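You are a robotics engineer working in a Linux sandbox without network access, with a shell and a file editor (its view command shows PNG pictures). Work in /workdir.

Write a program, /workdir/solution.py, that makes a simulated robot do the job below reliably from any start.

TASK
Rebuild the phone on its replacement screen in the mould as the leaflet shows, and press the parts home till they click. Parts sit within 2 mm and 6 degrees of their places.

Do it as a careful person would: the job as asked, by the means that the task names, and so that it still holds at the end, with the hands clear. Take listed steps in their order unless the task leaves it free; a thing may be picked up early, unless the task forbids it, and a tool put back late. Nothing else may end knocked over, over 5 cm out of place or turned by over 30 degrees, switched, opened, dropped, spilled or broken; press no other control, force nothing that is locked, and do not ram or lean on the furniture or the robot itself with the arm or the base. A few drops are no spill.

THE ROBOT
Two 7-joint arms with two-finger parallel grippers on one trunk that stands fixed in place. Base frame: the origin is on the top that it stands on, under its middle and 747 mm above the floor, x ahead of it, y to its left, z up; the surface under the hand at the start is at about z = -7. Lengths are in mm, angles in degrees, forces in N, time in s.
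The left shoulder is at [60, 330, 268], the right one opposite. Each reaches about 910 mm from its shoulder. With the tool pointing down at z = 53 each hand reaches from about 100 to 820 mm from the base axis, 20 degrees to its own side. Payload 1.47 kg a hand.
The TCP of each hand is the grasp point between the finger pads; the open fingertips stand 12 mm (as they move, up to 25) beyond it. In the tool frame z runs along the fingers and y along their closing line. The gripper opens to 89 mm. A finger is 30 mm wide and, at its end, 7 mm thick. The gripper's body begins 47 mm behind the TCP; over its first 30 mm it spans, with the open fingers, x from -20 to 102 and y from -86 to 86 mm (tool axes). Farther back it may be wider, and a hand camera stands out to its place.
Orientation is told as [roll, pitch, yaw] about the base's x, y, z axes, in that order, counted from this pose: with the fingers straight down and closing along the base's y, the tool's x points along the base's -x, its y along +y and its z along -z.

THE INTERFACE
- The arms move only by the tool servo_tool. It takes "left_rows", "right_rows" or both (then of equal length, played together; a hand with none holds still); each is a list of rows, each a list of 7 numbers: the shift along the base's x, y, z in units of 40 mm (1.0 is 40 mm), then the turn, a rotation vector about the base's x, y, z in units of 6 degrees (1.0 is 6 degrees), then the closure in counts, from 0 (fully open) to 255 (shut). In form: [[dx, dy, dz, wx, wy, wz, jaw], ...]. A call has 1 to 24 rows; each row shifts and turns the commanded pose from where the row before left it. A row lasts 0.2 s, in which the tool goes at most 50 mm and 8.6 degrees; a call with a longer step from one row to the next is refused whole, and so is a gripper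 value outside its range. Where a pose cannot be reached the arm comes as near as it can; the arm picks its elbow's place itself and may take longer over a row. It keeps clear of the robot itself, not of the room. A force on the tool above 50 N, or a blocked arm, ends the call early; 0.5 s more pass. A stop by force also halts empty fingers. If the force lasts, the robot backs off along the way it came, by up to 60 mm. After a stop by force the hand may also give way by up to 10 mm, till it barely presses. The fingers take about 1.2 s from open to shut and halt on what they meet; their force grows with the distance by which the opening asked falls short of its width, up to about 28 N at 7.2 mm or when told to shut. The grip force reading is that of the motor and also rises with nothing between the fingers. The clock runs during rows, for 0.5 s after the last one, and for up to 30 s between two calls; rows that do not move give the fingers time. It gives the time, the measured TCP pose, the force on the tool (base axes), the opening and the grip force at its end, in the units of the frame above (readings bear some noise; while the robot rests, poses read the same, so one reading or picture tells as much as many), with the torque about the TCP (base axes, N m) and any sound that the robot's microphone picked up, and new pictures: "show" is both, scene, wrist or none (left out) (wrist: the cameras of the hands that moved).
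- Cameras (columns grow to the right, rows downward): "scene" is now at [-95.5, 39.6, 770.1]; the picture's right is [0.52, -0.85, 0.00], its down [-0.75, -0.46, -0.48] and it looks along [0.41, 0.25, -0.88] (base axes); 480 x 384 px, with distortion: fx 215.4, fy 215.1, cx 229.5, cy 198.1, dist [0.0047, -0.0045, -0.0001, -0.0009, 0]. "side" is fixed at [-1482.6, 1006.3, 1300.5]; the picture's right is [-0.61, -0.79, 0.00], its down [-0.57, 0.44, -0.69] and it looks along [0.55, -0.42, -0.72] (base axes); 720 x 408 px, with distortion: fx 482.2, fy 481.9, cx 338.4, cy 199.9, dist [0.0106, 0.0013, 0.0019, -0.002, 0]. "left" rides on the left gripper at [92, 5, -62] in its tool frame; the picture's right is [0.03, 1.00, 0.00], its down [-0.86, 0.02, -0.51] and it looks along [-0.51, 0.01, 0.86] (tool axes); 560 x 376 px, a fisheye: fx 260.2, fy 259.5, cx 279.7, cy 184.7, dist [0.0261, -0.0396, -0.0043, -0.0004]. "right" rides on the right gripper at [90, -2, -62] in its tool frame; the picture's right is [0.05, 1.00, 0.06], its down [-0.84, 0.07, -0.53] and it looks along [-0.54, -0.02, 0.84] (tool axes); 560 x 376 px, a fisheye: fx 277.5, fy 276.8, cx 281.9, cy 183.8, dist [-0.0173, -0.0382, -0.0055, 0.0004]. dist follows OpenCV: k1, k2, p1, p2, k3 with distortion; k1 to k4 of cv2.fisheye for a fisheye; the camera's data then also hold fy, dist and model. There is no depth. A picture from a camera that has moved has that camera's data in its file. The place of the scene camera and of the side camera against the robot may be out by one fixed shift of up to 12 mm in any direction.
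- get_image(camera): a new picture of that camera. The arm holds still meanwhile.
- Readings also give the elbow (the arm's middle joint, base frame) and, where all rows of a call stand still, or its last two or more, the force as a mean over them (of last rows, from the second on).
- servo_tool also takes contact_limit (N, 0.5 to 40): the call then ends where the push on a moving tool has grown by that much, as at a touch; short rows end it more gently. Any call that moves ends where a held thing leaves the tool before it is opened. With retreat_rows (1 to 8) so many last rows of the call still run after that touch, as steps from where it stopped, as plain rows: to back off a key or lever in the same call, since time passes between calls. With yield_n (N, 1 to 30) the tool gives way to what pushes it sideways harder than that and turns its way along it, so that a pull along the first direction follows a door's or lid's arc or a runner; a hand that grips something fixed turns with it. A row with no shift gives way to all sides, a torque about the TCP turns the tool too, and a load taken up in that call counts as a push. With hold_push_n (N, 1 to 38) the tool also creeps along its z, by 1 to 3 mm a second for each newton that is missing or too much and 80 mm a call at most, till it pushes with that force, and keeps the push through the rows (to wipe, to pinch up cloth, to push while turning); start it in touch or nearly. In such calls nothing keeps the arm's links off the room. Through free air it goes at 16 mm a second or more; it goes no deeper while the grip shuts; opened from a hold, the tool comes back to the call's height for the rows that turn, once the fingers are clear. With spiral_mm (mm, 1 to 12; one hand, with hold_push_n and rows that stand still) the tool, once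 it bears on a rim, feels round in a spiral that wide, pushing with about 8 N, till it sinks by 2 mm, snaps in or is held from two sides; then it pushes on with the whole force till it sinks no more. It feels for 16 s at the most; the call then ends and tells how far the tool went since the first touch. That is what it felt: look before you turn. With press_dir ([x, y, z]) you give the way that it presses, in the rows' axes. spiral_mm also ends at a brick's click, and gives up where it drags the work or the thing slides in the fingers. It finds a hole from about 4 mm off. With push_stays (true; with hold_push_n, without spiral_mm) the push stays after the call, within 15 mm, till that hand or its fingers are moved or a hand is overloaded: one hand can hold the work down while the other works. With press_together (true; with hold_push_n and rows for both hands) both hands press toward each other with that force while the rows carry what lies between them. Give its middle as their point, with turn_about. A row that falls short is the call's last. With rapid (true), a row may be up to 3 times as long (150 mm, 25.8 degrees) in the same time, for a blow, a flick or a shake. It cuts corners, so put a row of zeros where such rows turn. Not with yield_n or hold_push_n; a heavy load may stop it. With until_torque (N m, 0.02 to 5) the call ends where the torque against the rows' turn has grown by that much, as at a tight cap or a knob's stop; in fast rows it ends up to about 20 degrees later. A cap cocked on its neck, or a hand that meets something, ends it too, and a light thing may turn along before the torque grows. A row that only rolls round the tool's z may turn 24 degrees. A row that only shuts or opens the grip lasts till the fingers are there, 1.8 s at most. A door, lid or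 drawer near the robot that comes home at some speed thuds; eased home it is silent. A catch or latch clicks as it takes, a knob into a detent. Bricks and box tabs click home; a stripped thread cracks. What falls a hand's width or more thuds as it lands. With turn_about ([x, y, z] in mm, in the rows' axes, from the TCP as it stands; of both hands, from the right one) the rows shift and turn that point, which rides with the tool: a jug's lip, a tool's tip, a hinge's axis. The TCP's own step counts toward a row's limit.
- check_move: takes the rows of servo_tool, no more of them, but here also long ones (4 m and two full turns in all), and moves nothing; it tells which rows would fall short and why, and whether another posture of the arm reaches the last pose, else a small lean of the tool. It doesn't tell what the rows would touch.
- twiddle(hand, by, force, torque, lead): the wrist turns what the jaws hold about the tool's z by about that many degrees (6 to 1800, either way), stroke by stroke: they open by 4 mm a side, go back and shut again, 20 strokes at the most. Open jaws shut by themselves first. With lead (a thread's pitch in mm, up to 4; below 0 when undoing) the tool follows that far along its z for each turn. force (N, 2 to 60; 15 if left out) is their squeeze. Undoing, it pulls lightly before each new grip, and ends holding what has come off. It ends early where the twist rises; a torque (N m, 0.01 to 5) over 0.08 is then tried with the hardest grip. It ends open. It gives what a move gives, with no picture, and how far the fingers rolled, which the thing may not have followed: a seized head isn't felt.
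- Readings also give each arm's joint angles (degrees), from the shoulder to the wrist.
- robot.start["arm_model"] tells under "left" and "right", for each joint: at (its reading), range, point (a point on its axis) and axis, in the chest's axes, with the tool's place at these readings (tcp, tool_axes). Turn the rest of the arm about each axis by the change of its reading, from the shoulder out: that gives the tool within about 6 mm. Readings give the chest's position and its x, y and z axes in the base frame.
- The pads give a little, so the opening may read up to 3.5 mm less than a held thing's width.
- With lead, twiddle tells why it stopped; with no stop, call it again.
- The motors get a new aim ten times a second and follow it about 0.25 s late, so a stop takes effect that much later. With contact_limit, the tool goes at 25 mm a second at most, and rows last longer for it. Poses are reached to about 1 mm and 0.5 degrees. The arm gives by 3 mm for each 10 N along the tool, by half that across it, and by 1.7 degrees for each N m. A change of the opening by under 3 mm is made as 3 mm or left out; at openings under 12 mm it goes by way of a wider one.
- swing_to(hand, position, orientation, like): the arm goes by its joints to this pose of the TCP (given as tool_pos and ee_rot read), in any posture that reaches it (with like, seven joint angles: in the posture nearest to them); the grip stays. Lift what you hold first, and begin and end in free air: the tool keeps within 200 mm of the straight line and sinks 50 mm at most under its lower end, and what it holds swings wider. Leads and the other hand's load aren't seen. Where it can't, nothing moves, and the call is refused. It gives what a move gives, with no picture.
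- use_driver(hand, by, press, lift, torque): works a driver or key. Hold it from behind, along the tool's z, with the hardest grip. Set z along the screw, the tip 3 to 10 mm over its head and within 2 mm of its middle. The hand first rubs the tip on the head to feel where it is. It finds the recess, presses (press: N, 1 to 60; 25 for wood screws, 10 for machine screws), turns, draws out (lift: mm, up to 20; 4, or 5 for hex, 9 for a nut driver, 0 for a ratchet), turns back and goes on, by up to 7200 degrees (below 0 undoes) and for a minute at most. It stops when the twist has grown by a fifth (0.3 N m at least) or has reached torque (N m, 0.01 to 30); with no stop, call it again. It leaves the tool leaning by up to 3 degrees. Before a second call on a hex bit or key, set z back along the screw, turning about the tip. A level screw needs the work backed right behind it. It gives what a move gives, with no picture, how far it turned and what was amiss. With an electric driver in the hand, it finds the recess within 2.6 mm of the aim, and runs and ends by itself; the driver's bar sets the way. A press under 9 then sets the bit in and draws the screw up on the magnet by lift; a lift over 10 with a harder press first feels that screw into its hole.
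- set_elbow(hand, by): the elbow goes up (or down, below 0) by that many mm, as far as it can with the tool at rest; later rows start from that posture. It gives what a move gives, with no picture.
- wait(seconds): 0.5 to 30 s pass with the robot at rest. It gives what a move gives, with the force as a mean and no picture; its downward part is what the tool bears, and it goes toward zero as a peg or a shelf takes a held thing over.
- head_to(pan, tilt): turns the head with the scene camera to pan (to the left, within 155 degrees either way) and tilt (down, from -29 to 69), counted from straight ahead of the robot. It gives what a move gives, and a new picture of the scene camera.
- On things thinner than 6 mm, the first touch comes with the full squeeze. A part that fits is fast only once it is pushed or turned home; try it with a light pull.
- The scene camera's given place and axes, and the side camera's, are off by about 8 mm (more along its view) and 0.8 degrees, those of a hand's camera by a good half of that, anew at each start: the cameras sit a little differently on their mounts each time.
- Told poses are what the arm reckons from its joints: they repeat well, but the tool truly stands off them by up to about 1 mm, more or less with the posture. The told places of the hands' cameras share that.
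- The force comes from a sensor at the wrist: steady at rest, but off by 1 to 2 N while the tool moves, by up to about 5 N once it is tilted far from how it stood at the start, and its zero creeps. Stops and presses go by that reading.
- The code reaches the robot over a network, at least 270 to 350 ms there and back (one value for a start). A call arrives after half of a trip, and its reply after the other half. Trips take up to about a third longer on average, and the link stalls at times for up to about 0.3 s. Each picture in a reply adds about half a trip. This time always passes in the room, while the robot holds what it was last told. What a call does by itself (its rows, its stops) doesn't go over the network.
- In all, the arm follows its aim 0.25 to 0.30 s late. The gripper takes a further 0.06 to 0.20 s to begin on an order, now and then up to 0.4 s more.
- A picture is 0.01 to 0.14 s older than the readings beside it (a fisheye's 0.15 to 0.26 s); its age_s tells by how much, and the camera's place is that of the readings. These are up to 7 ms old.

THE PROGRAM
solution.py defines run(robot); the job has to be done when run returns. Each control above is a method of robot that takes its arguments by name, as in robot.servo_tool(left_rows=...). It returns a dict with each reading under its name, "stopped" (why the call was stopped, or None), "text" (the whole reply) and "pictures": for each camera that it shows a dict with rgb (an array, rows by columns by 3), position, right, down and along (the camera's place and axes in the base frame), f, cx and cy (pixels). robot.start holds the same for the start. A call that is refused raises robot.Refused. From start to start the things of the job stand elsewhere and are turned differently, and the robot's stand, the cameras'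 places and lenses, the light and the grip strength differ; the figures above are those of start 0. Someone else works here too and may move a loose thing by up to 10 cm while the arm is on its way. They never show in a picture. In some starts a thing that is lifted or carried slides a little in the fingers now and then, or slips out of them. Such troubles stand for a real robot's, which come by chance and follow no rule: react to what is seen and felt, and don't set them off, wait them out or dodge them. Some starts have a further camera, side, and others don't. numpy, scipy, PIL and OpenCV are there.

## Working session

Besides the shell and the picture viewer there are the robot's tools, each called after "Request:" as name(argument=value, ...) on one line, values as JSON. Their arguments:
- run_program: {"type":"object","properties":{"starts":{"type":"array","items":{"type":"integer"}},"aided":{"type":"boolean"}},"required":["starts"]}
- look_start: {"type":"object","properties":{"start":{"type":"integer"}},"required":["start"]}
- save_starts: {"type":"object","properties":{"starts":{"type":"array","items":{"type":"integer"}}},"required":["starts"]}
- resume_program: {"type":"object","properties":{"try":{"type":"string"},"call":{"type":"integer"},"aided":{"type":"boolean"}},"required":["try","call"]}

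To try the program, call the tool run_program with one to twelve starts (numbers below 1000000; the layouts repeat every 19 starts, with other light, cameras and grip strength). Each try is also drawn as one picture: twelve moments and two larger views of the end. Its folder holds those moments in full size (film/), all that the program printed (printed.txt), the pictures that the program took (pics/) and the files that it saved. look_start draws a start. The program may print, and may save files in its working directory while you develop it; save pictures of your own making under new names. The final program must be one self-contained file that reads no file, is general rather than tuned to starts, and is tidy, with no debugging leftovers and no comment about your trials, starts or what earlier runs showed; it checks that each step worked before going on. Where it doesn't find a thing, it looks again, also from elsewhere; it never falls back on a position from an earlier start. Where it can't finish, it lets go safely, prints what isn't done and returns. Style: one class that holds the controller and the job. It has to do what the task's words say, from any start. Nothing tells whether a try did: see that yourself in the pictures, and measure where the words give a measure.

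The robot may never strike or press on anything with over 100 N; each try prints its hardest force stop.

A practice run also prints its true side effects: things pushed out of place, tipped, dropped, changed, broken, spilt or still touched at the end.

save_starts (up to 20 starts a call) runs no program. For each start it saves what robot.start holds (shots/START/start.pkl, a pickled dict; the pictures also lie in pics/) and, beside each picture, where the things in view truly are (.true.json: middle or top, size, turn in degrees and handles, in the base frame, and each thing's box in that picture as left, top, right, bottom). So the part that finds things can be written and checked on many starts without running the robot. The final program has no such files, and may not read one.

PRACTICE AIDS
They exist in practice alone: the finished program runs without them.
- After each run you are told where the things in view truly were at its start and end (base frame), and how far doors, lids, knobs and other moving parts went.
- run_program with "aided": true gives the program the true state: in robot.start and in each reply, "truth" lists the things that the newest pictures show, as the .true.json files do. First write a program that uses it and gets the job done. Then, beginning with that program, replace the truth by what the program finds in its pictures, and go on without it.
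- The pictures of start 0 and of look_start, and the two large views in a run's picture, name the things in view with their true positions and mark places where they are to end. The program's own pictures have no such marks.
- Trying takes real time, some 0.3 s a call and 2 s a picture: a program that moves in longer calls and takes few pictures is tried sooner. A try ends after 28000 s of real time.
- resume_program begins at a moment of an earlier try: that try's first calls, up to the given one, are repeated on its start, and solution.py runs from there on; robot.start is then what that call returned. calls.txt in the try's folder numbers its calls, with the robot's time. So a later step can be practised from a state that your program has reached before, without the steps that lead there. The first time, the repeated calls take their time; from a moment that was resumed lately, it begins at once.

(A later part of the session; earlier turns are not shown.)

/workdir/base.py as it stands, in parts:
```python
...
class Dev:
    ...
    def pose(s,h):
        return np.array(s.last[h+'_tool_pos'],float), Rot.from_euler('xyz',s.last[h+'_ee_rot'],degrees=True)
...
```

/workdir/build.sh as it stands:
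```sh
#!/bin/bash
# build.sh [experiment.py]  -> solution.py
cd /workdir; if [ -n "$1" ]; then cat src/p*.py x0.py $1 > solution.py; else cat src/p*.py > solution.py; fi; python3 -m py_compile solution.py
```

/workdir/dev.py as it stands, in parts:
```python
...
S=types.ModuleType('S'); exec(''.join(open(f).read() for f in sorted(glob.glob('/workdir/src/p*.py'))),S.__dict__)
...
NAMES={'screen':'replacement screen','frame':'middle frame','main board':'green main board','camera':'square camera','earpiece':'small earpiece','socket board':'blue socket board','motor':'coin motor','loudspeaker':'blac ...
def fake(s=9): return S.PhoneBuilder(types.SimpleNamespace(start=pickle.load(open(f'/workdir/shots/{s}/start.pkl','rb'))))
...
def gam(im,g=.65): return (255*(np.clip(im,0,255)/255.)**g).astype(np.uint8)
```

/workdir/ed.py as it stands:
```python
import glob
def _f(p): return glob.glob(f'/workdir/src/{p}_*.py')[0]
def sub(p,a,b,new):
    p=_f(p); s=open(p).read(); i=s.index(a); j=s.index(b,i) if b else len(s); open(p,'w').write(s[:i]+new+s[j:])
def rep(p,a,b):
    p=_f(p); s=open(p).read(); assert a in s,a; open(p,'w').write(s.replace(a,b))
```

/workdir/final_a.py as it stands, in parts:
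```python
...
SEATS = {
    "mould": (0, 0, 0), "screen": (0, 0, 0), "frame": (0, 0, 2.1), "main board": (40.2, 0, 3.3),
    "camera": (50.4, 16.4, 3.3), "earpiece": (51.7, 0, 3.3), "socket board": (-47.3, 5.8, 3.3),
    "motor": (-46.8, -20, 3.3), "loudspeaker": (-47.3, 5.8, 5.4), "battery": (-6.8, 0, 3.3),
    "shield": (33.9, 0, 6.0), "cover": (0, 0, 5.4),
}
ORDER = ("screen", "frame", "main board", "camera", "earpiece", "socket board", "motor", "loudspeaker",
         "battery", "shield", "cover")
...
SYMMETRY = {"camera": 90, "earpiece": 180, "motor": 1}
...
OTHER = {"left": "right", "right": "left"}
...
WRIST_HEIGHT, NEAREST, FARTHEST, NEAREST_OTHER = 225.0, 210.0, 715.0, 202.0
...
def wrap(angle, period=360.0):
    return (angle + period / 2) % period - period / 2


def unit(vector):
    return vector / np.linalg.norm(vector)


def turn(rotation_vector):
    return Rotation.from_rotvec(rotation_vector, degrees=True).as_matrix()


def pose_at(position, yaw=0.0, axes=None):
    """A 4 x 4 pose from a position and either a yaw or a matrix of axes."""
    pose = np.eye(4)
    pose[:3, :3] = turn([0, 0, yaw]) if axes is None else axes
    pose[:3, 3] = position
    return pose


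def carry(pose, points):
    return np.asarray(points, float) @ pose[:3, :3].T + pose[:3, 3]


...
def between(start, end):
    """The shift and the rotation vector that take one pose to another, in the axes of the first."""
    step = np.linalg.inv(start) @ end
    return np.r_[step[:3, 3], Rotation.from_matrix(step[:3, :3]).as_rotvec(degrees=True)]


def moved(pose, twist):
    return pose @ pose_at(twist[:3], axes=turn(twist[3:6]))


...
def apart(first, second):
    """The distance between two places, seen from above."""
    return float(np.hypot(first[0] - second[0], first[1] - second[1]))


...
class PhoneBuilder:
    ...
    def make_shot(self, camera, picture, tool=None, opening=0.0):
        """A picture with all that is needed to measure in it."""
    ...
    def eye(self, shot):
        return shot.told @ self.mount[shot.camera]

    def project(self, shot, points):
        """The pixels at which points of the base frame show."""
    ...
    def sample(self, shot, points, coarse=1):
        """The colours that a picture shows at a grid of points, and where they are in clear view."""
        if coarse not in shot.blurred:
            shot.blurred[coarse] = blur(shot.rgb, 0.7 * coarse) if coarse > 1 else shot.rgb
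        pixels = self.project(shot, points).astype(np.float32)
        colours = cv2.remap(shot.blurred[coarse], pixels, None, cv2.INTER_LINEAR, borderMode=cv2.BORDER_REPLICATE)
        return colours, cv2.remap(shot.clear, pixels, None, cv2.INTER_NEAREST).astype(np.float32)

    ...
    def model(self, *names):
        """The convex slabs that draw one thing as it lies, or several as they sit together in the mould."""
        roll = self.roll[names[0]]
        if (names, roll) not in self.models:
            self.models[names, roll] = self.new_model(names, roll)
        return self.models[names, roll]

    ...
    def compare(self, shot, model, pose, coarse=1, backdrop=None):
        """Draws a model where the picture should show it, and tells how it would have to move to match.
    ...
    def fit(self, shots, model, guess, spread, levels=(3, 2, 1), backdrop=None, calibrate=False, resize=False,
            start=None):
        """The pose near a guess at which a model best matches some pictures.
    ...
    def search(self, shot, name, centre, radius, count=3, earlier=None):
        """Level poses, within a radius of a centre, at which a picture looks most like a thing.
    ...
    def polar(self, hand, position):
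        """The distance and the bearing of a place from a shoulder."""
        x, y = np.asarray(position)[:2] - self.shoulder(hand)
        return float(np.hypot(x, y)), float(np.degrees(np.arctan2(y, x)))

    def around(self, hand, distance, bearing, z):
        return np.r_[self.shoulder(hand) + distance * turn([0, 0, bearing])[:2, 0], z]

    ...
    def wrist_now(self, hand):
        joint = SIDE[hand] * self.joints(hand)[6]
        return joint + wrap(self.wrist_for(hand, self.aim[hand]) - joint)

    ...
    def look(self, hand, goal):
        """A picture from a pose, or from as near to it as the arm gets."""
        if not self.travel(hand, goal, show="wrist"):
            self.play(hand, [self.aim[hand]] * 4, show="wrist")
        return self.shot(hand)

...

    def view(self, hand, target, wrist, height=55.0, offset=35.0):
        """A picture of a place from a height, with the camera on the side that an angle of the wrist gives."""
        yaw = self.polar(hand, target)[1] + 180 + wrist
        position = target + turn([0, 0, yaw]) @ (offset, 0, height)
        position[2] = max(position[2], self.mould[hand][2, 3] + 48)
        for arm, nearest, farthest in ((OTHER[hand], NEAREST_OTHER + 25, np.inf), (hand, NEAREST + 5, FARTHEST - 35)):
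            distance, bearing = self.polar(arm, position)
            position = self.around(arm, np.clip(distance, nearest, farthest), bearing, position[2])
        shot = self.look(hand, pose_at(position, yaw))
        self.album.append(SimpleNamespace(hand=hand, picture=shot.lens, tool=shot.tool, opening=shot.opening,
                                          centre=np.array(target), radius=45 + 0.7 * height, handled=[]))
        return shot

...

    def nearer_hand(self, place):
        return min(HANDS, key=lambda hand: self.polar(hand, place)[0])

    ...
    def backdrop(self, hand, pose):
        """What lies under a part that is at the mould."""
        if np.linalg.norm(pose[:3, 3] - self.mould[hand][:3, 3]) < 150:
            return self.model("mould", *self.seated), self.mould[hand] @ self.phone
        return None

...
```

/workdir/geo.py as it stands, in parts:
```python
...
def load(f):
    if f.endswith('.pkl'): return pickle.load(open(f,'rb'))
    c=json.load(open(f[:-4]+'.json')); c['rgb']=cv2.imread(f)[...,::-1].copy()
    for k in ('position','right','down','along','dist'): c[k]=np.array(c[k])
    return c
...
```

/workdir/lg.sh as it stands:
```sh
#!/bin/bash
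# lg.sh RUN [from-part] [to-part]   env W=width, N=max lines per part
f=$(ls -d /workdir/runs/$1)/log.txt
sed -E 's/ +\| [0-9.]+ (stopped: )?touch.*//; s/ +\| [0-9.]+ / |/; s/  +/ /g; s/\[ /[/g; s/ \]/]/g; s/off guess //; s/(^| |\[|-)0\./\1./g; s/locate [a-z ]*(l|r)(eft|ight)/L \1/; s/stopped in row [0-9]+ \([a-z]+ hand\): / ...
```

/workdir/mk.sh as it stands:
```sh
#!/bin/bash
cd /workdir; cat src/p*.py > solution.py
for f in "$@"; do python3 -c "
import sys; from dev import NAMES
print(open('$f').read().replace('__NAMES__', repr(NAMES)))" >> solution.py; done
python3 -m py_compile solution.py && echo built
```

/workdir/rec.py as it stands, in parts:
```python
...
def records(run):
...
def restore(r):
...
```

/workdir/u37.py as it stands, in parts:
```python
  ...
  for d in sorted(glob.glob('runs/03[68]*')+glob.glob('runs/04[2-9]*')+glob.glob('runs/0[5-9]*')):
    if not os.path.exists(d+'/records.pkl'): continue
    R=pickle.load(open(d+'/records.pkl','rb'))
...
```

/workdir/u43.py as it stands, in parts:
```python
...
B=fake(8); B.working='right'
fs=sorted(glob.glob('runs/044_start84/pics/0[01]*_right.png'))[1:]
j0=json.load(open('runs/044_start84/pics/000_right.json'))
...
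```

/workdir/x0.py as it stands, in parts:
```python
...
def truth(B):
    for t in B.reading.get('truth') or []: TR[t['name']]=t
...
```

```bash
cd /workdir; ls runs/049_start1005/pics | tail -6; ls runs/049_start1005/pics | wc -l; python3 -c "
from dev import *
for s in (0,1,2,3): 
    t=truth(s).get('square camera'); print(t and {k:v for k,v in t.items() if k!='box'})"; cat runs/049_start1005/pics/$(ls runs/049_start1005/pics | grep json | tail -1) | head -c 700
```

```text
714_left.json
714_left.png
728_left.json
728_left.png
730_left.json
730_left.png
316
{"position": [264.7, 215.1, 139.1], "right": [-0.9889, 0.1461, 0.0274], "down": [0.1382, 0.8366, 0.53], "along": [0.0545, 0.528, -0.8475], "f": 269.8, "cx": 271.4, "cy": 187.2, "fy": 269.2, "dist": [-0.0011, -0.036, -0.0018, -0.0004], "model": "fisheye", "age_s": 0.21}Traceback (most recent call last):
  File "<string>", line 4, in <module>
    t=truth(s).get('square camera'); print(t and {k:v for k,v in t.items() if k!='box'})
      ^^^^^
NameError: name 'truth' is not defined
```

```bash
cd /workdir && cat dev.py | head -40; cat leafs.py | head -12; python3 -c "
from leafs import *
for s in (0,1,2,3): 
    t=truth(s).get('square camera'); print(t and {k:v for k,v in t.items() if k!='box'})"; ls runs/049_start1005/pics | grep png | tail -24 | tr '\n' ' '; tail -3 runs/049_start1005/calls.txt; ls runs/049_start1005 runs/049_start1005/film
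```

```text
import glob,types,sys,time,os
from geo import *
np.set_printoptions(precision=2,suppress=True,linewidth=200)
S=types.ModuleType('S'); exec(''.join(open(f).read() for f in sorted(glob.glob('/workdir/src/p*.py'))),S.__dict__)
from scipy.spatial.transform import Rotation as Rot
def shot_of(B,f,h):
    p=pickle.load(open(f,'rb')); r=p['read']
    tool=S.pose_at(r[h+'_tool_pos'],axes=Rot.from_euler('xyz',r[h+'_ee_rot'],degrees=True).as_matrix())
    s=B.make_shot(h,p,tool,r[h+'_gripper_width']); s.truth=p.get('truth'); return s
def pp(P): return np.r_[P[:3,3],Rot.from_matrix(P[:3,:3]).as_euler('xyz',degrees=True)]
def viz(m,z=2,g=1.3):
    a=m.seen*(0.5+0.5*m.clear[...,None])*g; e=128+3*(m.seen-m.drawn)*m.clear[...,None]
    return cv2.resize(np.clip(np.hstack([a,m.drawn*g,e]),0,255).astype(np.uint8),None,fx=z,fy=z,interpolation=cv2.INTER_CUBIC)
NAMES={'screen':'replacement screen','frame':'middle frame','main board':'green main board','camera':'square camera','earpiece':'small earpiece','socket board':'blue socket board','motor':'coin motor','loudspeaker':'black loudspeaker','battery':'flat battery','shield':'steel shield','cover':'blue rear cover'}
def fake(s=9): return S.PhoneBuilder(types.SimpleNamespace(start=pickle.load(open(f'/workdir/shots/{s}/start.pkl','rb'))))
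def cam(B,s): E=B.eye(s); return dict(s.lens,position=E[:3,3],right=E[:3,0],down=E[:3,1],along=E[:3,2])
def gam(im,g=.65): return (255*(np.clip(im,0,255)/255.)**g).astype(np.uint8)
from dev import *
def truth(s):
    T={}
    for f in glob.glob(f'shots/{s}/pics/*.true.json'):
        for t in json.load(open(f))['things']: T[t['name']]=t
    return T
if __name__=='__main__':
  ims=[]
  for s in sorted(map(int,os.listdir('shots')),key=lambda s:(s%19,s)):
    T=truth(s); t=T['leaflet']; d=pickle.load(open(f'shots/{s}/start.pkl','rb'))
    if s%19 in(9,4): print(s,[(T[n]['centre'],T[n]['yaw'],T[n]['size'][0]) for n in ('middle frame','flat battery','leaflet')])
    assert all(x['tilt']==0 for x in T.values())
{'name': 'square camera', 'centre': [214.0, -66.0, 11.0], 'size': [11.0, 11.0, 5.0], 'yaw': -93.0, 'tilt': 0, 'foot_top_z': [9.0, 14.0]}
{'name': 'square camera', 'centre': [476.0, -417.0, 8.0], 'size': [10.0, 10.0, 5.0], 'yaw': -56.0, 'tilt': 0, 'foot_top_z': [6.0, 11.0]}
{'name': 'square camera', 'centre': [380.0, 153.0, 14.0], 'size': [11.0, 11.0, 5.0], 'yaw': -117.0, 'tilt': 0, 'foot_top_z': [11.0, 16.0]}
{'name': 'square camera', 'centre': [388.0, 313.0, 14.0], 'size': [11.0, 11.0, 5.0], 'yaw': 47.0, 'tilt': 0, 'foot_top_z': [12.0, 17.0]}
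627_left.png 635_left.png 637_left.png 638_left.png 640_left.png 654_left.png 656_left.png 659_left.png 665_left.png 670_left.png 672_left.png 683_left.png 686_left.png 687_left.png 689_left.png 691_left.png 692_left.png 694_left.png 698_left.png 707_left.png 712_left.png 714_left.png 728_left.png 730_left.png 670 1867.0 s servo_tool
671 1871.0 s servo_tool
672 1872.8 s servo_tool
runs/049_start1005:
calls.txt
film
film.png
pics
printed.txt
solution.py

runs/049_start1005/film:
00_0s.png
01_44s.png
02_100s.png
03_207s.png
04_290s.png
05_455s.png
06_635s.png
07_971s.png
08_1139s.png
09_1338s.png
10_1661s.png
11_1873s.png
```

```bash
cd /workdir && cat > chk.py <<'E'
# chk.py RUN start:x,y,z,yaw ...  (true frame pose at the end) -> phone just before the cover, and hidden parts' offsets
from dev import *
run=sys.argv[1]; tiles=[]; B=fake(9)
for a in sys.argv[2:]:
    s,v=a.split(':'); x,y,z,yaw=map(float,v.split(',')); M=S.pose_at((x,y,z-3.8),yaw); got=[]
    for f in sorted(glob.glob(f'runs/{run}_start{s}/pics/*.png'),key=lambda f:-int(f.split('/')[-1].split('_')[0]))[:60]:
        L=json.load(open(f[:-4]+'.json')); h=f.split('_')[-1][:-4]
        if h not in S.HANDS or S.apart(L['position'],(x,y))>140 or L['position'][2]-z>135: continue
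        L['rgb']=cv2.imread(f)[...,::-1].copy(); B.working=h; B.scales[h]=1.0; shot=B.make_shot(h,L)
        built=B.model('mould',*S.ORDER[:-1])
        ms=[B.fit([shot],built,S.moved(M,(dx,dy,0,0,0,0)),(8,8,8,1,1,3),(6,3,2)) for dx,dy in ((0,0),(5,0),(-5,0),(0,5),(0,-5))]
        m=max(ms,key=lambda m:m.likeness); m=B.fit([shot],built,m.pose,(3,3,3,1,1,1),(2,1))
        bat=B.compare(shot,B.model('battery'),m.pose@S.pose_at(S.SEATS['battery']),2).likeness
        if m.likeness>0.55 and bat>0.6: got.append((shot,m,f))
        if len(got)==4: break
    out=[]
    for n in S.POCKETED+('socket board',)*0:
        r=[]
        for shot,m,f in got:
            seat=m.pose@S.pose_at(S.SEATS[n]); k=B.fit([shot],B.model(n),seat,(2,2,.01,.01,.01,6),(2,1),(B.model('mould',*[o for o in S.ORDER[:-1] if o!=n]),m.pose)); r.append((k.likeness,S.between(seat,k.pose)))
        l,o=max(r,key=lambda r:r[0]); out.append('%s %.1fmm %.0fdeg (%.2f)'%(n[:4],np.hypot(*o[:2]),abs(o[5])*(n!='motor'),l))
    print(s,' '.join(out))
    X,Y=np.meshgrid(np.arange(-66,66,.36),np.arange(33,-33,-.36)); halves=[]
    for side,(shot,m,f) in ((0,got[0]),(1,got[-1])):
        im=B.sample(shot,S.carry(m.pose,np.dstack([X,Y,0*X+6])))[0]; halves.append(np.array_split(im,2,1)[side])
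    im=gam(np.hstack(halves)); cv2.putText(im,s,(150,30),0,.6,(255,255,0),2); tiles.append(im)
tiles+=[0*tiles[0]]*(-len(tiles)%3)
cv2.imwrite('v/a.png',np.vstack([np.hstack(tiles[k:k+3]) for k in range(0,len(tiles),3)])[...,::-1])
E
python3 chk.py 049 1000:264,39,20,-89 1001:186,232,17,-93 1002:315,-65,19,-85 1003:314,6,22,-91 1004:300,21,21,-88 1005:267,268,22,-90 1006:281,13,25,-86 1007:294,284,18,-91 1008:259,-86,16,-50 1009:277,-143,21,-89
```

```text
1000 came 0.3mm 0deg (0.88) earp 0.5mm 1deg (0.93) moto 0.1mm 0deg (0.93)
1001 came 0.3mm 1deg (0.92) earp 0.3mm 0deg (0.91) moto 0.1mm 0deg (0.87)
1002 came 0.1mm 1deg (0.91) earp 0.4mm 1deg (0.94) moto 0.1mm 0deg (0.95)
1003 came 0.3mm 0deg (0.93) earp 0.1mm 0deg (0.94) moto 0.2mm 0deg (0.92)
1004 came 0.6mm 1deg (0.92) earp 0.4mm 1deg (0.95) moto 0.3mm 0deg (0.91)
1005 came 0.3mm 1deg (0.89) earp 0.2mm 1deg (0.93) moto 0.4mm 0deg (0.93)
1006 came 0.2mm 1deg (0.91) earp 0.4mm 2deg (0.89) moto 0.1mm 0deg (0.92)
1007 came 0.2mm 1deg (0.83) earp 0.3mm 2deg (0.90) moto 0.6mm 0deg (0.92)
1008 came 0.3mm 1deg (0.91) earp 0.5mm 1deg (0.94) moto 0.6mm 0deg (0.89)
1009 came 0.2mm 1deg (0.92) earp 0.4mm 2deg (0.94) moto 0.7mm 0deg (0.89)
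```

View /workdir/v/a.png

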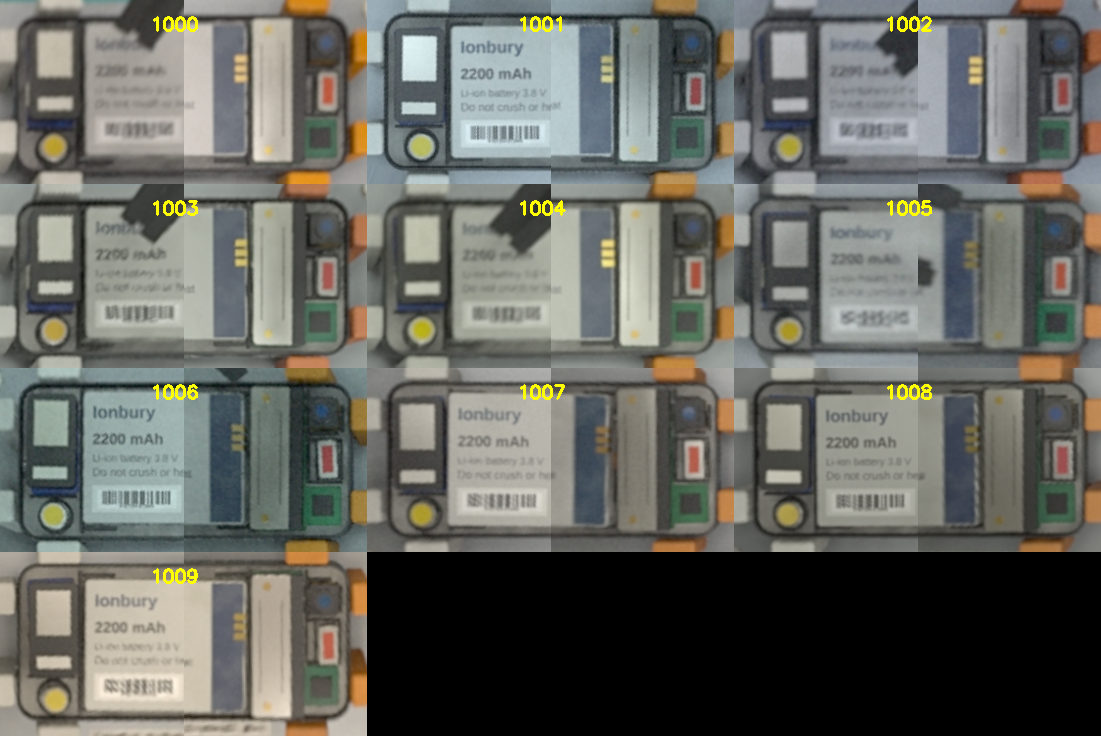

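```bash
cd /workdir; cat > u60.py <<'E'
import glob,re,numpy as np
for part in ('socket board','loudspeaker','camera','earpiece','main board','shield'):
  out=[]
  for f in sorted(glob.glob('runs/04[0-6]*/log.txt')):
    s=open(f).read(); m=re.search(r'== %s .*?(?=\n== |\Z)'%part,s,re.S)
    if not m: continue
    o=[np.array(x.split(),float) for x in re.findall(r'offset \[([^\]]*)\]',m.group(0))]
    if len(o)>1: out.append((o[-2][5],o[-1][5]))
  a=np.array(out); print(part,len(a),'rms before/after',np.sqrt((a**2).mean(0)).round(2),'max',np.abs(a).max(0), [tuple(x) for x in a[np.abs(a[:,1])>2.2].tolist()])
E
python3 u60.py; ls runs/049_start1005/pics | grep png | sed 's/_left.png/l/; s/_right.png/r/' | tr '\n' ' '
```

```text
socket board 25 rms before/after [1.46 1.  ] max [4.57 2.67] [(-4.57, -2.67)]
loudspeaker 20 rms before/after [0.65 0.75] max [1.73 1.83] []
camera 25 rms before/after [3.18 4.92] max [ 9.11 10.97] [(-9.11, -3.67), (3.82, 3.44), (-2.32, -5.35), (-3.53, -7.55), (-2.79, -10.97), (-3.81, -3.86), (-1.0, -7.42), (-1.34, -6.06), (3.42, 6.36), (-2.96, -7.29), (0.65, 2.7), (4.69, 3.2), (-3.1, -2.3), (-0.29, -6.46), (2.1, 4.87), (-4.54, -7.92)]
earpiece 26 rms before/after [1.37 1.41] max [3.2  3.19] [(-2.21, -2.45), (2.39, 2.7), (2.54, 2.86), (3.2, 3.04), (-3.17, -3.19)]
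main board 27 rms before/after [1.23 0.59] max [2.4  1.19] []
shield 19 rms before/after [2.1 1.9] max [8.21 7.5 ] [(-8.21, -7.5), (-2.81, -2.51)]
000l 000r 000_scene.png 000_side.png 008r 010r 011r 013r 014r 016r 029l 031l 032l 034l 035l 037l 050l 051l 055l 062r 063r 067l 069l 071l 075l 084l 090l 092l 105l 107l 110l 111l 113l 117l 127l 132l 135l 150l 152l 156l 158l 160l 164l 172l 185l 188l 197l 200l 213l 216l 220r 222r 225r 228r 233r 240r 242r 257r 259r 261r 262r 264r 269r 276r 283r 286r 297r 299r 301r 302r 305r 308r 315r 326r 328r 350r 352r 354r 356r 358r 361r 368r 376r 378r 391r 393r 402r 404r 418r 420r 426r 428r 434r 437r 442r 444r 452l 454l 464l 466l 469l 471l 473l 476l 485l 491l 493l 506l 509l 511l 513l 515l 518l 526l 534l 537l 550l 552l 557l 559l 561l 565l 573l 579l 581l 591l 594l 595l 597l 609l 611l 614l 621l 624l 627l 635l 637l 638l 640l 654l 656l 659l 665l 670l 672l 683l 686l 687l 689l 691l 692l 694l 698l 707l 712l 714l 728l 730l 
```

```bash
cd /workdir && ./build.sh && echo built
```

```text
built
```

Request:
run_program(starts=[1005,1002], aided=true)

```text
start 1005: the program ran to its end; ended at 1646 s after 602 calls; force stops 0; side effects: none; picture: runs/050_start1005/film.png
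truly, at the start (base frame, mm): replacement screen middle [289.0, 452.0, 11.0], turned -171.0 degrees; small earpiece middle [257.0, -69.0, 13.0], turned 84.0 degrees; coin motor middle [338.0, -149.0, 13.0], turned -90.0 degrees; middle frame middle [306.0, 540.0, 12.0], turned 2.0 degrees; green main board middle [344.0, -46.0, 12.0], turned -96.0 degrees; square camera middle [254.0, -131.0, 14.0], turned 98.0 degrees; blue socket board middle [258.0, 66.0, 12.0], turned -76.0 degrees; black loudspeaker middle [255.0, 0.0, 13.0], turned -125.0 degrees; flat battery middle [339.0, 49.0, 14.0], turned 102.0 degrees; steel shield middle [339.0, -97.0, 12.0], turned 75.0 degrees; blue rear cover middle [319.0, 628.0, 9.0], turned 174.0 degrees; leaflet middle [548.0, 152.0, 123.0], turned -84.0 degrees; component rest middle [299.0, -35.0, 3.0], turned -92.0 degrees; shell rest middle [304.0, 540.0, 3.0], turned -101.0 degrees
truly, at the end (base frame, mm): replacement screen middle [267.0, 268.0, 19.0], turned -90.0 degrees; middle frame middle [267.0, 268.0, 22.0], turned -90.0 degrees; green main board middle [267.0, 227.0, 23.0], turned -88.0 degrees; blue socket board middle [272.0, 316.0, 23.0], turned -89.0 degrees; black loudspeaker middle [272.0, 316.0, 25.0], turned -90.0 degrees; flat battery middle [267.0, 275.0, 24.0], turned -90.0 degrees; steel shield middle [267.0, 233.0, 25.0], turned -90.0 degrees; blue rear cover middle [267.0, 268.0, 26.0], turned -90.0 degrees
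Trying again: something is in the way of the motor.
Trying again: something is in the way of the motor.
Trying again: something is in the way of the motor.
END 1646.3 11

start 1002: the program ran to its end; ended at 1494 s after 545 calls; force stops 0; side effects: none; picture: runs/050_start1002/film.png
truly, at the start (base frame, mm): replacement screen middle [343.0, 178.0, 10.0], turned 26.0 degrees; small earpiece middle [238.0, -388.0, 9.0], turned -103.0 degrees; coin motor middle [237.0, -453.0, 9.0], turned 105.0 degrees; middle frame middle [281.0, 247.0, 11.0], turned 36.0 degrees; green main board middle [334.0, -359.0, 9.0], turned -68.0 degrees; square camera middle [328.0, -469.0, 10.0], turned 101.0 degrees; blue socket board middle [242.0, -248.0, 9.0], turned 101.0 degrees; black loudspeaker middle [241.0, -321.0, 9.0], turned -80.0 degrees; flat battery middle [337.0, -262.0, 10.0], turned 102.0 degrees; steel shield middle [328.0, -412.0, 9.0], turned 67.0 degrees; blue rear cover middle [229.0, 319.0, 8.0], turned 35.0 degrees; leaflet middle [522.0, -125.0, 119.0], turned -84.0 degrees; shell rest middle [283.0, 250.0, 1.0], turned -49.0 degrees; battery carton middle [580.0, 405.0, 93.0], turned -35.0 degrees
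truly, at the end (base frame, mm): replacement screen middle [315.0, -65.0, 16.0], turned -85.0 degrees; middle frame middle [315.0, -65.0, 19.0], turned -85.0 degrees; green main board middle [318.0, -104.0, 19.0], turned -85.0 degrees; square camera middle [335.0, -113.0, 21.0], turned -85.0 degrees; blue socket board middle [316.0, -18.0, 19.0], turned -85.0 degrees; black loudspeaker middle [316.0, -18.0, 22.0], turned -86.0 degrees; flat battery middle [314.0, -58.0, 20.0], turned -85.0 degrees; steel shield middle [318.0, -98.0, 22.0], turned -84.0 degrees; blue rear cover middle [315.0, -65.0, 23.0], turned -85.0 degrees
END 1494.2 11
```

```bash
cd /workdir && cat > u61.py <<'E'
from dev import *
E={}
for d in sorted(glob.glob('/workdir/runs/04*')+glob.glob('/workdir/runs/05*')):
    if not os.path.exists(d+'/records.pkl'): continue
    R=pickle.load(open(d+'/records.pkl','rb')); T={}
    for r in R:
        for t in r['truth'] or []: T[t['name']]=t
    f=T.get('replacement screen')
    if not f: continue
    for n in R[-1]['seated']:
        if NAMES[n] in T: E.setdefault(n,[]).append((abs(S.wrap(T[NAMES[n]]['yaw']-T['middle frame']['yaw'],S.SYMMETRY.get(n,360))),d.split('/')[-1].replace('_start','/')))
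for n,e in E.items(): print(n,len(e),np.bincount([int(x[0]) for x in e if x[0]<15]),[x for x in e if x[0]>=4])
E
python3 u61.py; W=160 ./lg.sh 050_start1005 motor loud;  W=160 ./lg.sh 050_start1005 shield cover | tail -9
```

```text
screen 33 [28  5] []
frame 33 [33] []
main board 33 [12 17  3] [(180.0, '042/61')]
camera 30 [9 9 2 3 5 2] [(4.0, '042/62'), (4.0, '044/78'), (5.0, '044/91'), (4.0, '045/97'), (5.0, '046/114'), (4.0, '046/120'), (4.0, '046/129')]
socket board 30 [17  7  4  0  2] [(4.0, '042/64'), (4.0, '046/130')]
loudspeaker 24 [13  8  2] [(179.0, '042/61')]
battery 23 [14  8  0  0  0  1] [(5.0, '042/61')]
shield 22 [12  6  1  1  0  0  0  1] [(7.0, '042/61'), (161.0, '042/64')]
earpiece 30 [13 10  4  3] []
motor 26 [26] []
== motor 853.5
 L r {0: .93} 2 [. 1. .9 . -. -3.1] z -6.69
 way right (0,0,0,210,0,0,4.7,2) 4.0 risk .0 r 331 674
 ll .9 1.0 [-.07 -.2 -.] grip False [.24 .05 .1] 9.9 10.1 [.3 -.3 .1] lifted 10.1 [.1 -.3 -.3]
 held .27 .83 [.01 1.23 .03 -. . -.01] put 3 False [.05 .14 .23] fall 4.6
 L r {0: .85,90: -.14,180: .25} 6 [.6 .5 -1. -. . -1.] z 3.51
 offset [.16 -.12 .16 -. .01 .02]
 rest ('right',0) 1.5 touch 9 .09 pressed [-1. -. 9.] [-.07 -.03 -.31] False
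 L r {0: .82,90: -.37,180: -.5} 6 [1. 1.7 -4.1 -. . 3.7] z -.49
 offset [1.1 1.28 -3.84 . .01 -.26]
 rest ('right',0) 11.1 touch 8 4.28 slid [-1.5 1.2 .3] [-.4 .8 1.2 -.1] [.4 -1.3 2.8]
 L r {0: .83,90: -.15,180: -.55} 6 [.6 .8 -4.9 -. . 7.8] z -.44
 offset [.96 .94 -3.79 . .01 -.15]
 rest ('right',2) 10.9 touch 8 4.17 slid [1.6 -1.6 .1] [1. -.8 1.2 -.1] [.3 -1.9 3.]
 L r {0: .85,90: -.33,180: -.53} 6 [.9 1.1 -4.4 . . 2.3] z -.19
 offset [.85 .96 -3.54 . .01 .16]
 rest ('right',2) 10.2 touch 8 3.99 slid [2.2 -2. -.2] [1.8 -1.6 .9 -.1] [.8 -.8 2.1]
 L r {0: .85,90: -.41,180: -.63} 6 [.8 1.1 -5.6 -. . 4.8] z -1.2
 offset [.82 1.29 -4.54 . .01 -.16]
 rest ('right',2) 13.2 touch 8 4.92 slid [3.3 -2.1 .2] [2.3 -1.3 .9 -.1] [1.2 -1.5 3.7]
 L r {0: .84,90: -.43,180: -.56} 6 [.4 .4 -3.9 -. . 4.1] z .54
 offset [.72 .66 -2.8 . .01 .03]
 rest ('right',2) 1.6 touch 9 .39 pressed [-1. -. 10.] [-.07 .23 -.01] False
 L r {0: .82,90: -.82,180: -.6} 6 [.6 1.1 -2.5 . . 1.1] z -1.85
 offset [1.13 1.67 -5.2 . .01 .1]
 rest ('right',0) 15.2 touch 8 5.64 TA: something is in the way of the motor.
 L r {0: .78,90: -.82,180: -.69} 6 [.4 .6 -2. . -. -4.2] z -3.82
 offset [1.53 2.44 -7.17 .01 .02 -.05]
 rest ('right',4) 17.0 touch 25 7.16 TA: something is in the way of the motor.
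 L r {0: .81,90: -.89,180: -.75} 6 [-.3 -.4 1.2 . -. .7] z -2.66
 offset [1.29 2.01 -6. .01 .02 -.37]
 rest ('right',2) 17.0 touch 8 6.34 TA: something is in the way of the motor.
 L l {0: .79,90: -.86,180: -.66} 6 [-.5 -2.3 5.1 -1.3 .4 2.6] z 2.97
 offset [.56 -.52 -.39 -1.29 .34 -.28]
 rest ('left',2) 1.2 touch 10 .56 pressed [-3. -2. 12.] [.31 -.26 .06] False
 L l {0: .81,90: -.84,180: -.27} 6 [.1 .2 .3 -. . -12.4] z 3.19
 offset [.59 -.33 -.17 -. .02 .32]
pressed [-2. 1. 8.] [.53 .19 .29] True
 L l {0: .8,180: .24} 4 [-.2 .1 -1.4 -. -. .5] z 6.13
 offset [-.25 -.06 -.02 -.01 .02 .3]
== earpiece 1514.1
 L l {0: .92,90: .17,180: .12} 6 [-.3 .1 -. -. . -.1] z 3.41
 offset [-.15 .08 .02 -.01 .02 -.14]
== motor 1526.0
 L l {0: .83,90: -.29,180: -.29} 6 [.7 -.3 -.1 . -. -5.8] z 3.17
 offset [.11 -.19 -.18 -.01 .02 .11]
```

```bash
cd /workdir && grep -h "!!!" runs/042_start61/log.txt runs/042_start64/log.txt; cat > u62.py <<'E'
from rec import *
R=records('050_start1005')
L=[r for r in R if r['tag']=='locate' and r['name']=='motor']
ims=[]
for r in (L[1],L[2]):
    B,shots=restore(r); row=[]
    seat=B.seat(r['hand'],'motor')
    for s in shots:
        m=B.compare(s,B.model('motor'),seat,1,B.backdrop(r['hand'],seat)); print(B.eye(s)[:3,3]-seat[:3,3],s.opening,round(m.visible,2),round(m.likeness,2))
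        im=(s.lens['rgb']*(0.6+0.4*s.clear[...,None])).astype(np.uint8); cv2.circle(im,tuple(B.project(s,seat[None,:3,3])[0].astype(int).tolist()),20,(255,0,0),1); row.append(im)
    ims.append(np.hstack(row))
cv2.imwrite('v/a.png',gam(np.vstack(ims))[...,::-1])
E
python3 u62.py
```

```text
!!!!! NOT SEATED frame
!!!!! NOT SEATED main board
!!!!! NOT SEATED camera
!!!!! NOT SEATED earpiece
!!!!! NOT SEATED loudspeaker
!!!!! NOT SEATED battery
!!!!! NOT SEATED shield
!!!!! NOT SEATED earpiece
!!!!! NOT SEATED motor
!!!!! NOT SEATED shield
[-36.33  18.76 116.57] 17.3 1.0 0.87
[122.88 -10.39 115.16] 17.3 1.0 0.79
[-37.58  17.61 115.93] 0.0 1.0 0.8
[123.31 -10.13 115.43] 0.0 0.0 0.0
```

View /workdir/v/a.png

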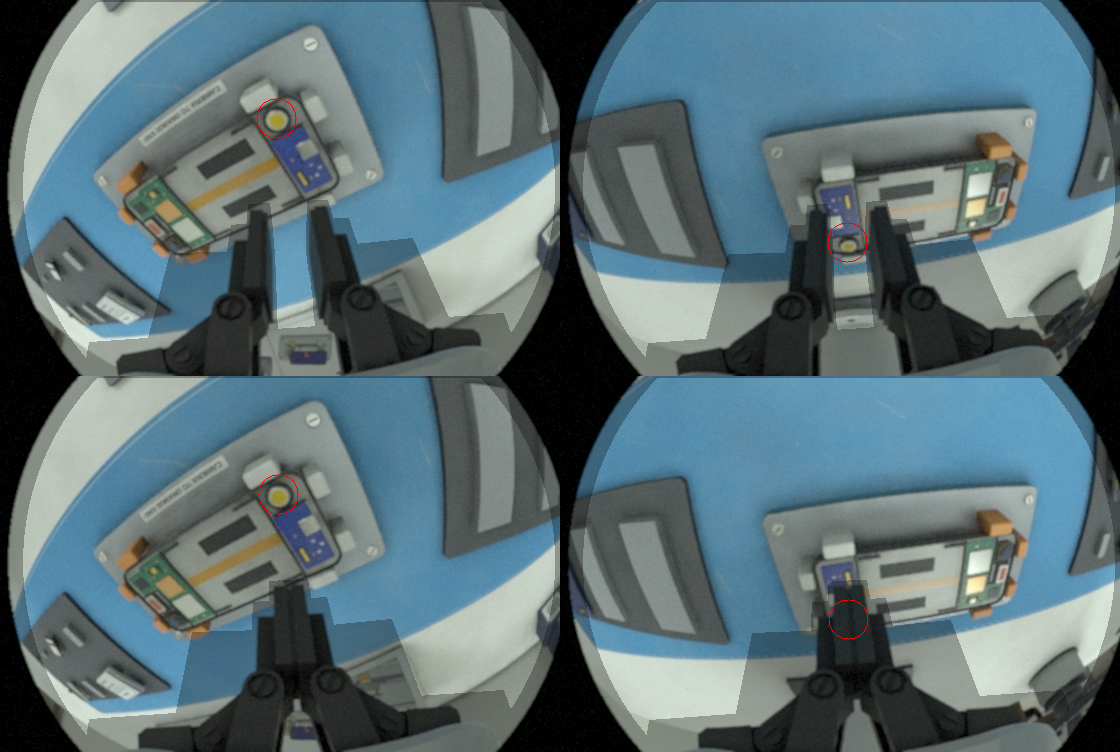

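```bash
cd /workdir && python3 - <<'E'
from ed import *
sub('p5','''    def view(self''','''    def nearer_hand''','''    def view_pose(self, hand, target, wrist, height=55.0, offset=35.0):
        """A pose over a place, with the camera on the side that an angle of the wrist gives."""
        yaw = self.polar(hand, target)[1] + 180 + wrist
        position = target + turn([0, 0, yaw]) @ (offset, 0, height)
        position[2] = max(position[2], self.mould[hand][2, 3] + 48)
        for arm, nearest, farthest in ((OTHER[hand], NEAREST_OTHER + 25, np.inf), (hand, NEAREST + 5, FARTHEST - 35)):
            distance, bearing = self.polar(arm, position)
            position = self.around(arm, np.clip(distance, nearest, farthest), bearing, position[2])
        return pose_at(position, yaw)

    def view(self, hand, target, wrist, height=55.0, offset=35.0):
        """A picture of a place from a height, which is kept in the album."""
        shot = self.look(hand, self.view_pose(hand, target, wrist, height, offset))
        self.album.append(SimpleNamespace(hand=hand, picture=shot.lens, tool=shot.tool, opening=shot.opening,
                                          centre=np.array(target), radius=45 + 0.7 * height, handled=[]))
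        return shot

    def two_views(self, hand, target):
        """Pictures of a place from two sides, from which the fingers hide it least."""
        def behind_fingers(wrist):
            x, y, _ = carry(np.linalg.inv(self.view_pose(hand, target, wrist)), target)
            return max(x - max(abs(y) - 25, 0), 0)

        side = 1 if self.wrist_now(hand) > 0 else -1
        return [self.view(hand, target, min(way * np.array([80, 55, 105, 30, 130]), key=behind_fingers))
                for way in (side, -side)]

''')
E
cat > u63.py <<'E'
# which view angles get chosen, and the stereo baseline, for seats and stands of every layout
from leafs import *
MM=pickle.load(open('moulds.pkl','rb'))
for s in range(19):
    T=truth(s); B=fake(s); B.mould={h:MM[s].copy() for h in S.HANDS}; o=[]
    B.view=lambda h,t,w:(int(w),S.carry(B.view_pose(h,t,w),(-91,0,62))-t, S.carry(np.linalg.inv(B.view_pose(h,t,w)),t))
    targets=[('@'+n[:3],B.seat('left',n)[:3,3]) for n in ('screen','camera','motor')]+[(k[:3],np.array([*T[n]['centre'][:2],MM[s][2,3]-7.2])) for k,n in NAMES.items() if n in T]
    for h in S.HANDS:
        for n,t in targets:
            if B.polar(h,t)[0]>720: continue
            a,b=B.two_views(h,t); ang=np.degrees(np.arccos(S.unit(a[1])@S.unit(b[1])))
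            if abs(a[0])!=80 or abs(b[0])!=80 or ang<35: o.append('%s%s %d,%d %.0f°'%(h[0],n,a[0],b[0],ang))
    if o: print(s,' | '.join(o))
E
python3 u63.py; cat > u64.py <<'E'
from dev import *
B=fake(9); ims=[]
for k in (559,579,591,595,609,621,635,654,670,683):
    f=f'runs/049_start1005/pics/{k}_left.png'; L=json.load(open(f[:-4]+'.json')); L['rgb']=cv2.imread(f)[...,::-1].copy(); s=B.make_shot('left',L)
    X,Y=np.meshgrid(np.arange(-45,45,.4),np.arange(45,-45,-.4)); im=gam(B.sample(s,np.dstack([X+267,Y+225,0*X+25]))[0]); cv2.putText(im,str(k),(5,18),0,.6,(255,255,0),2); ims.append(im)
cv2.imwrite('v/a.png',np.vstack([np.hstack(ims[:5]),np.hstack(ims[5:])])[...,::-1])
E
python3 u64.py
```

```text
0 r@scr 80,-55 59° | r@mot 80,-30 62°
1 lcov -80,80 33°
4 lear -80,55 69° | lsoc -80,55 63° | llou -80,55 61°
6 r@mot 80,-30 55°
8 l@scr 80,-80 31° | l@mot 80,-80 23° | r@scr 80,-55 57° | r@cam 80,-55 63° | r@mot 80,-30 51°
9 lear -80,30 55° | lsoc -80,55 63° | llou -80,55 58° | rcov -30,80 63°
10 lear -80,30 50° | lsoc -80,55 61° | llou -80,55 60° | rscr 80,-55 64° | rcam 80,-80 25° | rear 80,-80 25° | rcov 80,-30 56°
11 l@scr 80,-80 33° | l@mot 80,-80 25° | r@scr 80,-30 52° | r@cam 80,-55 65° | r@mot 80,-30 54°
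12 lcam -80,30 52° | lear -80,55 57° | llou -80,55 64° | rscr 80,-55 63° | rcam 80,-80 23° | rear 80,-80 30° | rcov 80,-55 63°
13 l@scr 80,-80 29° | l@mot 80,-80 13° | r@mot 80,-55 41°
14 lsoc -80,55 64° | llou -80,30 59° | rcov -30,80 57°
15 lear -80,30 59° | lsoc -80,55 59°
16 lear -80,30 52° | llou -80,55 61° | rear 80,-80 32°
17 r@scr 80,-30 60° | r@cam 80,-55 58° | r@mot 80,-30 59°
18 lscr 55,-80 61° | lmai 80,-80 22° | lcam 80,-80 19° | lshi 80,-80 16° | lcov 30,-80 61° | rmai 80,-55 49° | rear 80,-30 58° | rshi 80,-30 41°
```

View /workdir/v/a.png

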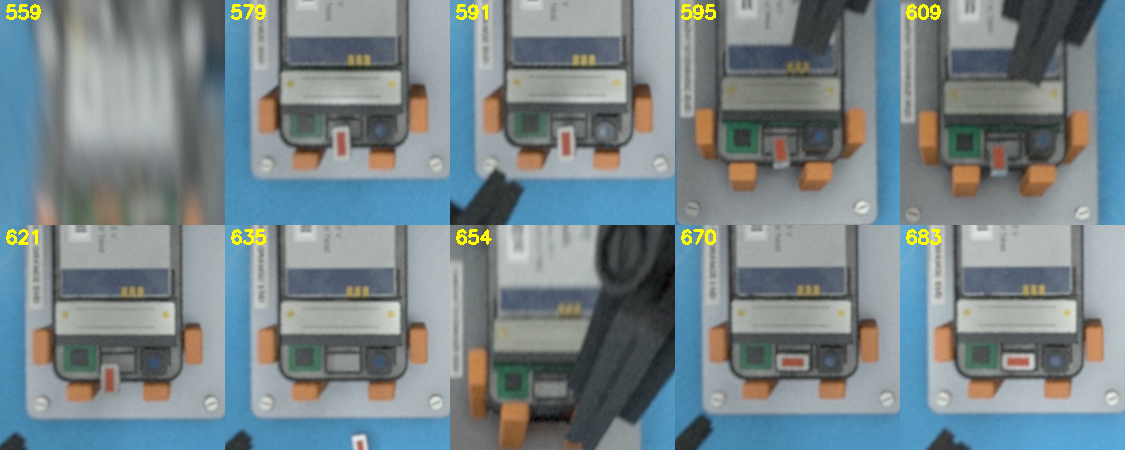

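```bash
cd /workdir && cat > u64.py <<'E'
from dev import *
B=fake(9); ims=[]
for k in (276,283,297,308,315,326,350,368,376,391,402,418,452,464,485,491,506,526,534,550,573):
    f=glob.glob(f'runs/049_start1005/pics/{k}_*.png')[0]; L=json.load(open(f[:-4]+'.json')); L['rgb']=cv2.imread(f)[...,::-1].copy(); s=B.make_shot('left',L)
    X,Y=np.meshgrid(np.arange(-45,45,.55),np.arange(85,-85,-.55)); im=gam(B.sample(s,np.dstack([X+267,Y+265,0*X+25]))[0]); cv2.putText(im,str(k),(5,18),0,.6,(255,255,0),2); ims.append(im)
cv2.imwrite('v/a.png',np.vstack([np.hstack(ims[k:k+7]) for k in (0,7,14)])[...,::-1])
E
python3 u64.py
```

```text
(no output)
```

View /workdir/v/a.png

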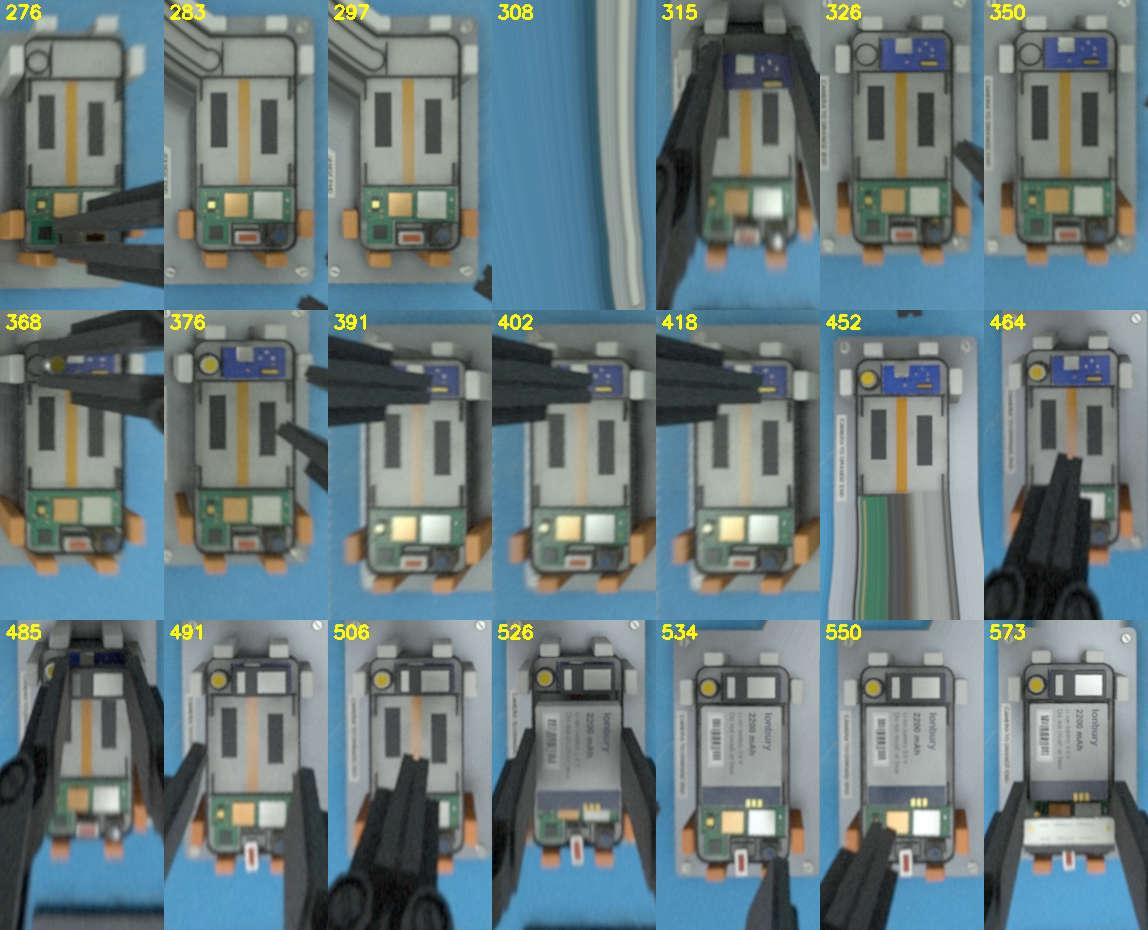

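```bash
cd /workdir && python3 - <<'E'
from ed import *
sub('p5','''    def view_pose(self''','''    def view(self''','''    def view_pose(self, hand, target, wrist, height=55.0, offset=35.0):
        """A pose as near over a place as the arm gets, with the camera on the side that an angle of the wrist gives."""
        yaw = self.polar(hand, target)[1] + 180 + wrist
        position = np.r_[target[:2], max(target[2] + height, self.mould[hand][2, 3] + 48)]
        limits = (OTHER[hand], NEAREST_OTHER + 25, np.inf), (hand, NEAREST + 5, FARTHEST - 35)
        for step in (0, offset):
            position = position + turn([0, 0, yaw]) @ (step, 0, 0)
            for arm, nearest, farthest in limits[0 if step else 1:]:
                distance, bearing = self.polar(arm, position)
                position = self.around(arm, np.clip(distance, nearest, farthest), bearing, position[2])
        return pose_at(position, yaw)

''')
sub('p5','''    def view_pose(self''','''    def view(self''','''    def view_pose(self, hand, target, wrist, height=55.0, offset=35.0):
        """A pose as near over a place as the arm gets, with the camera on the side that an angle of the wrist gives."""
        distance, bearing = self.polar(hand, target)
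        yaw, z = bearing + 180 + wrist, max(target[2] + height, self.mould[hand][2, 3] + 48)
        position = self.around(hand, max(distance, NEAREST), bearing, z) + turn([0, 0, yaw]) @ (offset, 0, 0)
        for arm, nearest, farthest in ((OTHER[hand], NEAREST_OTHER + 25, np.inf), (hand, NEAREST + 5, FARTHEST - 35)):
            distance, bearing = self.polar(arm, position)
            position = self.around(arm, np.clip(distance, nearest, farthest), bearing, z)
        return pose_at(position, yaw)

''')
E
python3 u63.py; cat > e_rev.py <<'E'


class PhoneBuilder(PhoneBuilder):
    reverse = None

    def seat(self, hand, name):
        return super().seat(hand, name) @ pose_at((0, 0, 0), 180 * (name == self.reverse))

    def press(self, hand, name, limit):
        super().press(hand, name, limit)
        print("!!!", name, "reversed" if name == self.reverse else "right way", "click", self.clicked)
        if not self.clicked:
            self.reverse = None

    def install(self, name, *a):
        if name in ("screen", "frame", "battery"):
            self.reverse = "battery"
            super().install(name, *a)

    def check_loose_parts(self):
        pass
E
./mk.sh e_rev.py
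```

```text
0 r@scr 80,-55 59° | r@mot 80,-30 62°
4 lear -80,55 69° | lsoc -80,55 63° | llou -80,55 61°
6 r@mot 80,-30 55°
8 r@scr 80,-55 57° | r@cam 80,-55 63° | r@mot 80,-30 51°
9 lear -80,30 55° | lsoc -80,55 63° | llou -80,55 58° | rcov -30,80 63°
10 lear -80,30 50° | lsoc -80,55 61° | llou -80,55 60° | rscr 80,-55 64° | rcov 80,-30 56°
11 r@scr 80,-30 52° | r@cam 80,-55 65° | r@mot 80,-30 54°
12 lcam -80,30 52° | lear -80,55 57° | llou -80,55 64° | rscr 80,-55 63° | rcov 80,-55 63°
13 r@mot 80,-55 41°
14 lsoc -80,55 64° | llou -80,30 59° | rcov -30,80 57°
15 lear -80,30 59° | lsoc -80,55 59°
16 lear -80,30 52° | llou -80,55 61°
17 r@scr 80,-30 60° | r@cam 80,-55 58° | r@mot 80,-30 59°
18 lscr 55,-80 61° | lcov 30,-80 61° | rmai 80,-55 49° | rear 80,-30 58° | rshi 80,-30 41°
built
```

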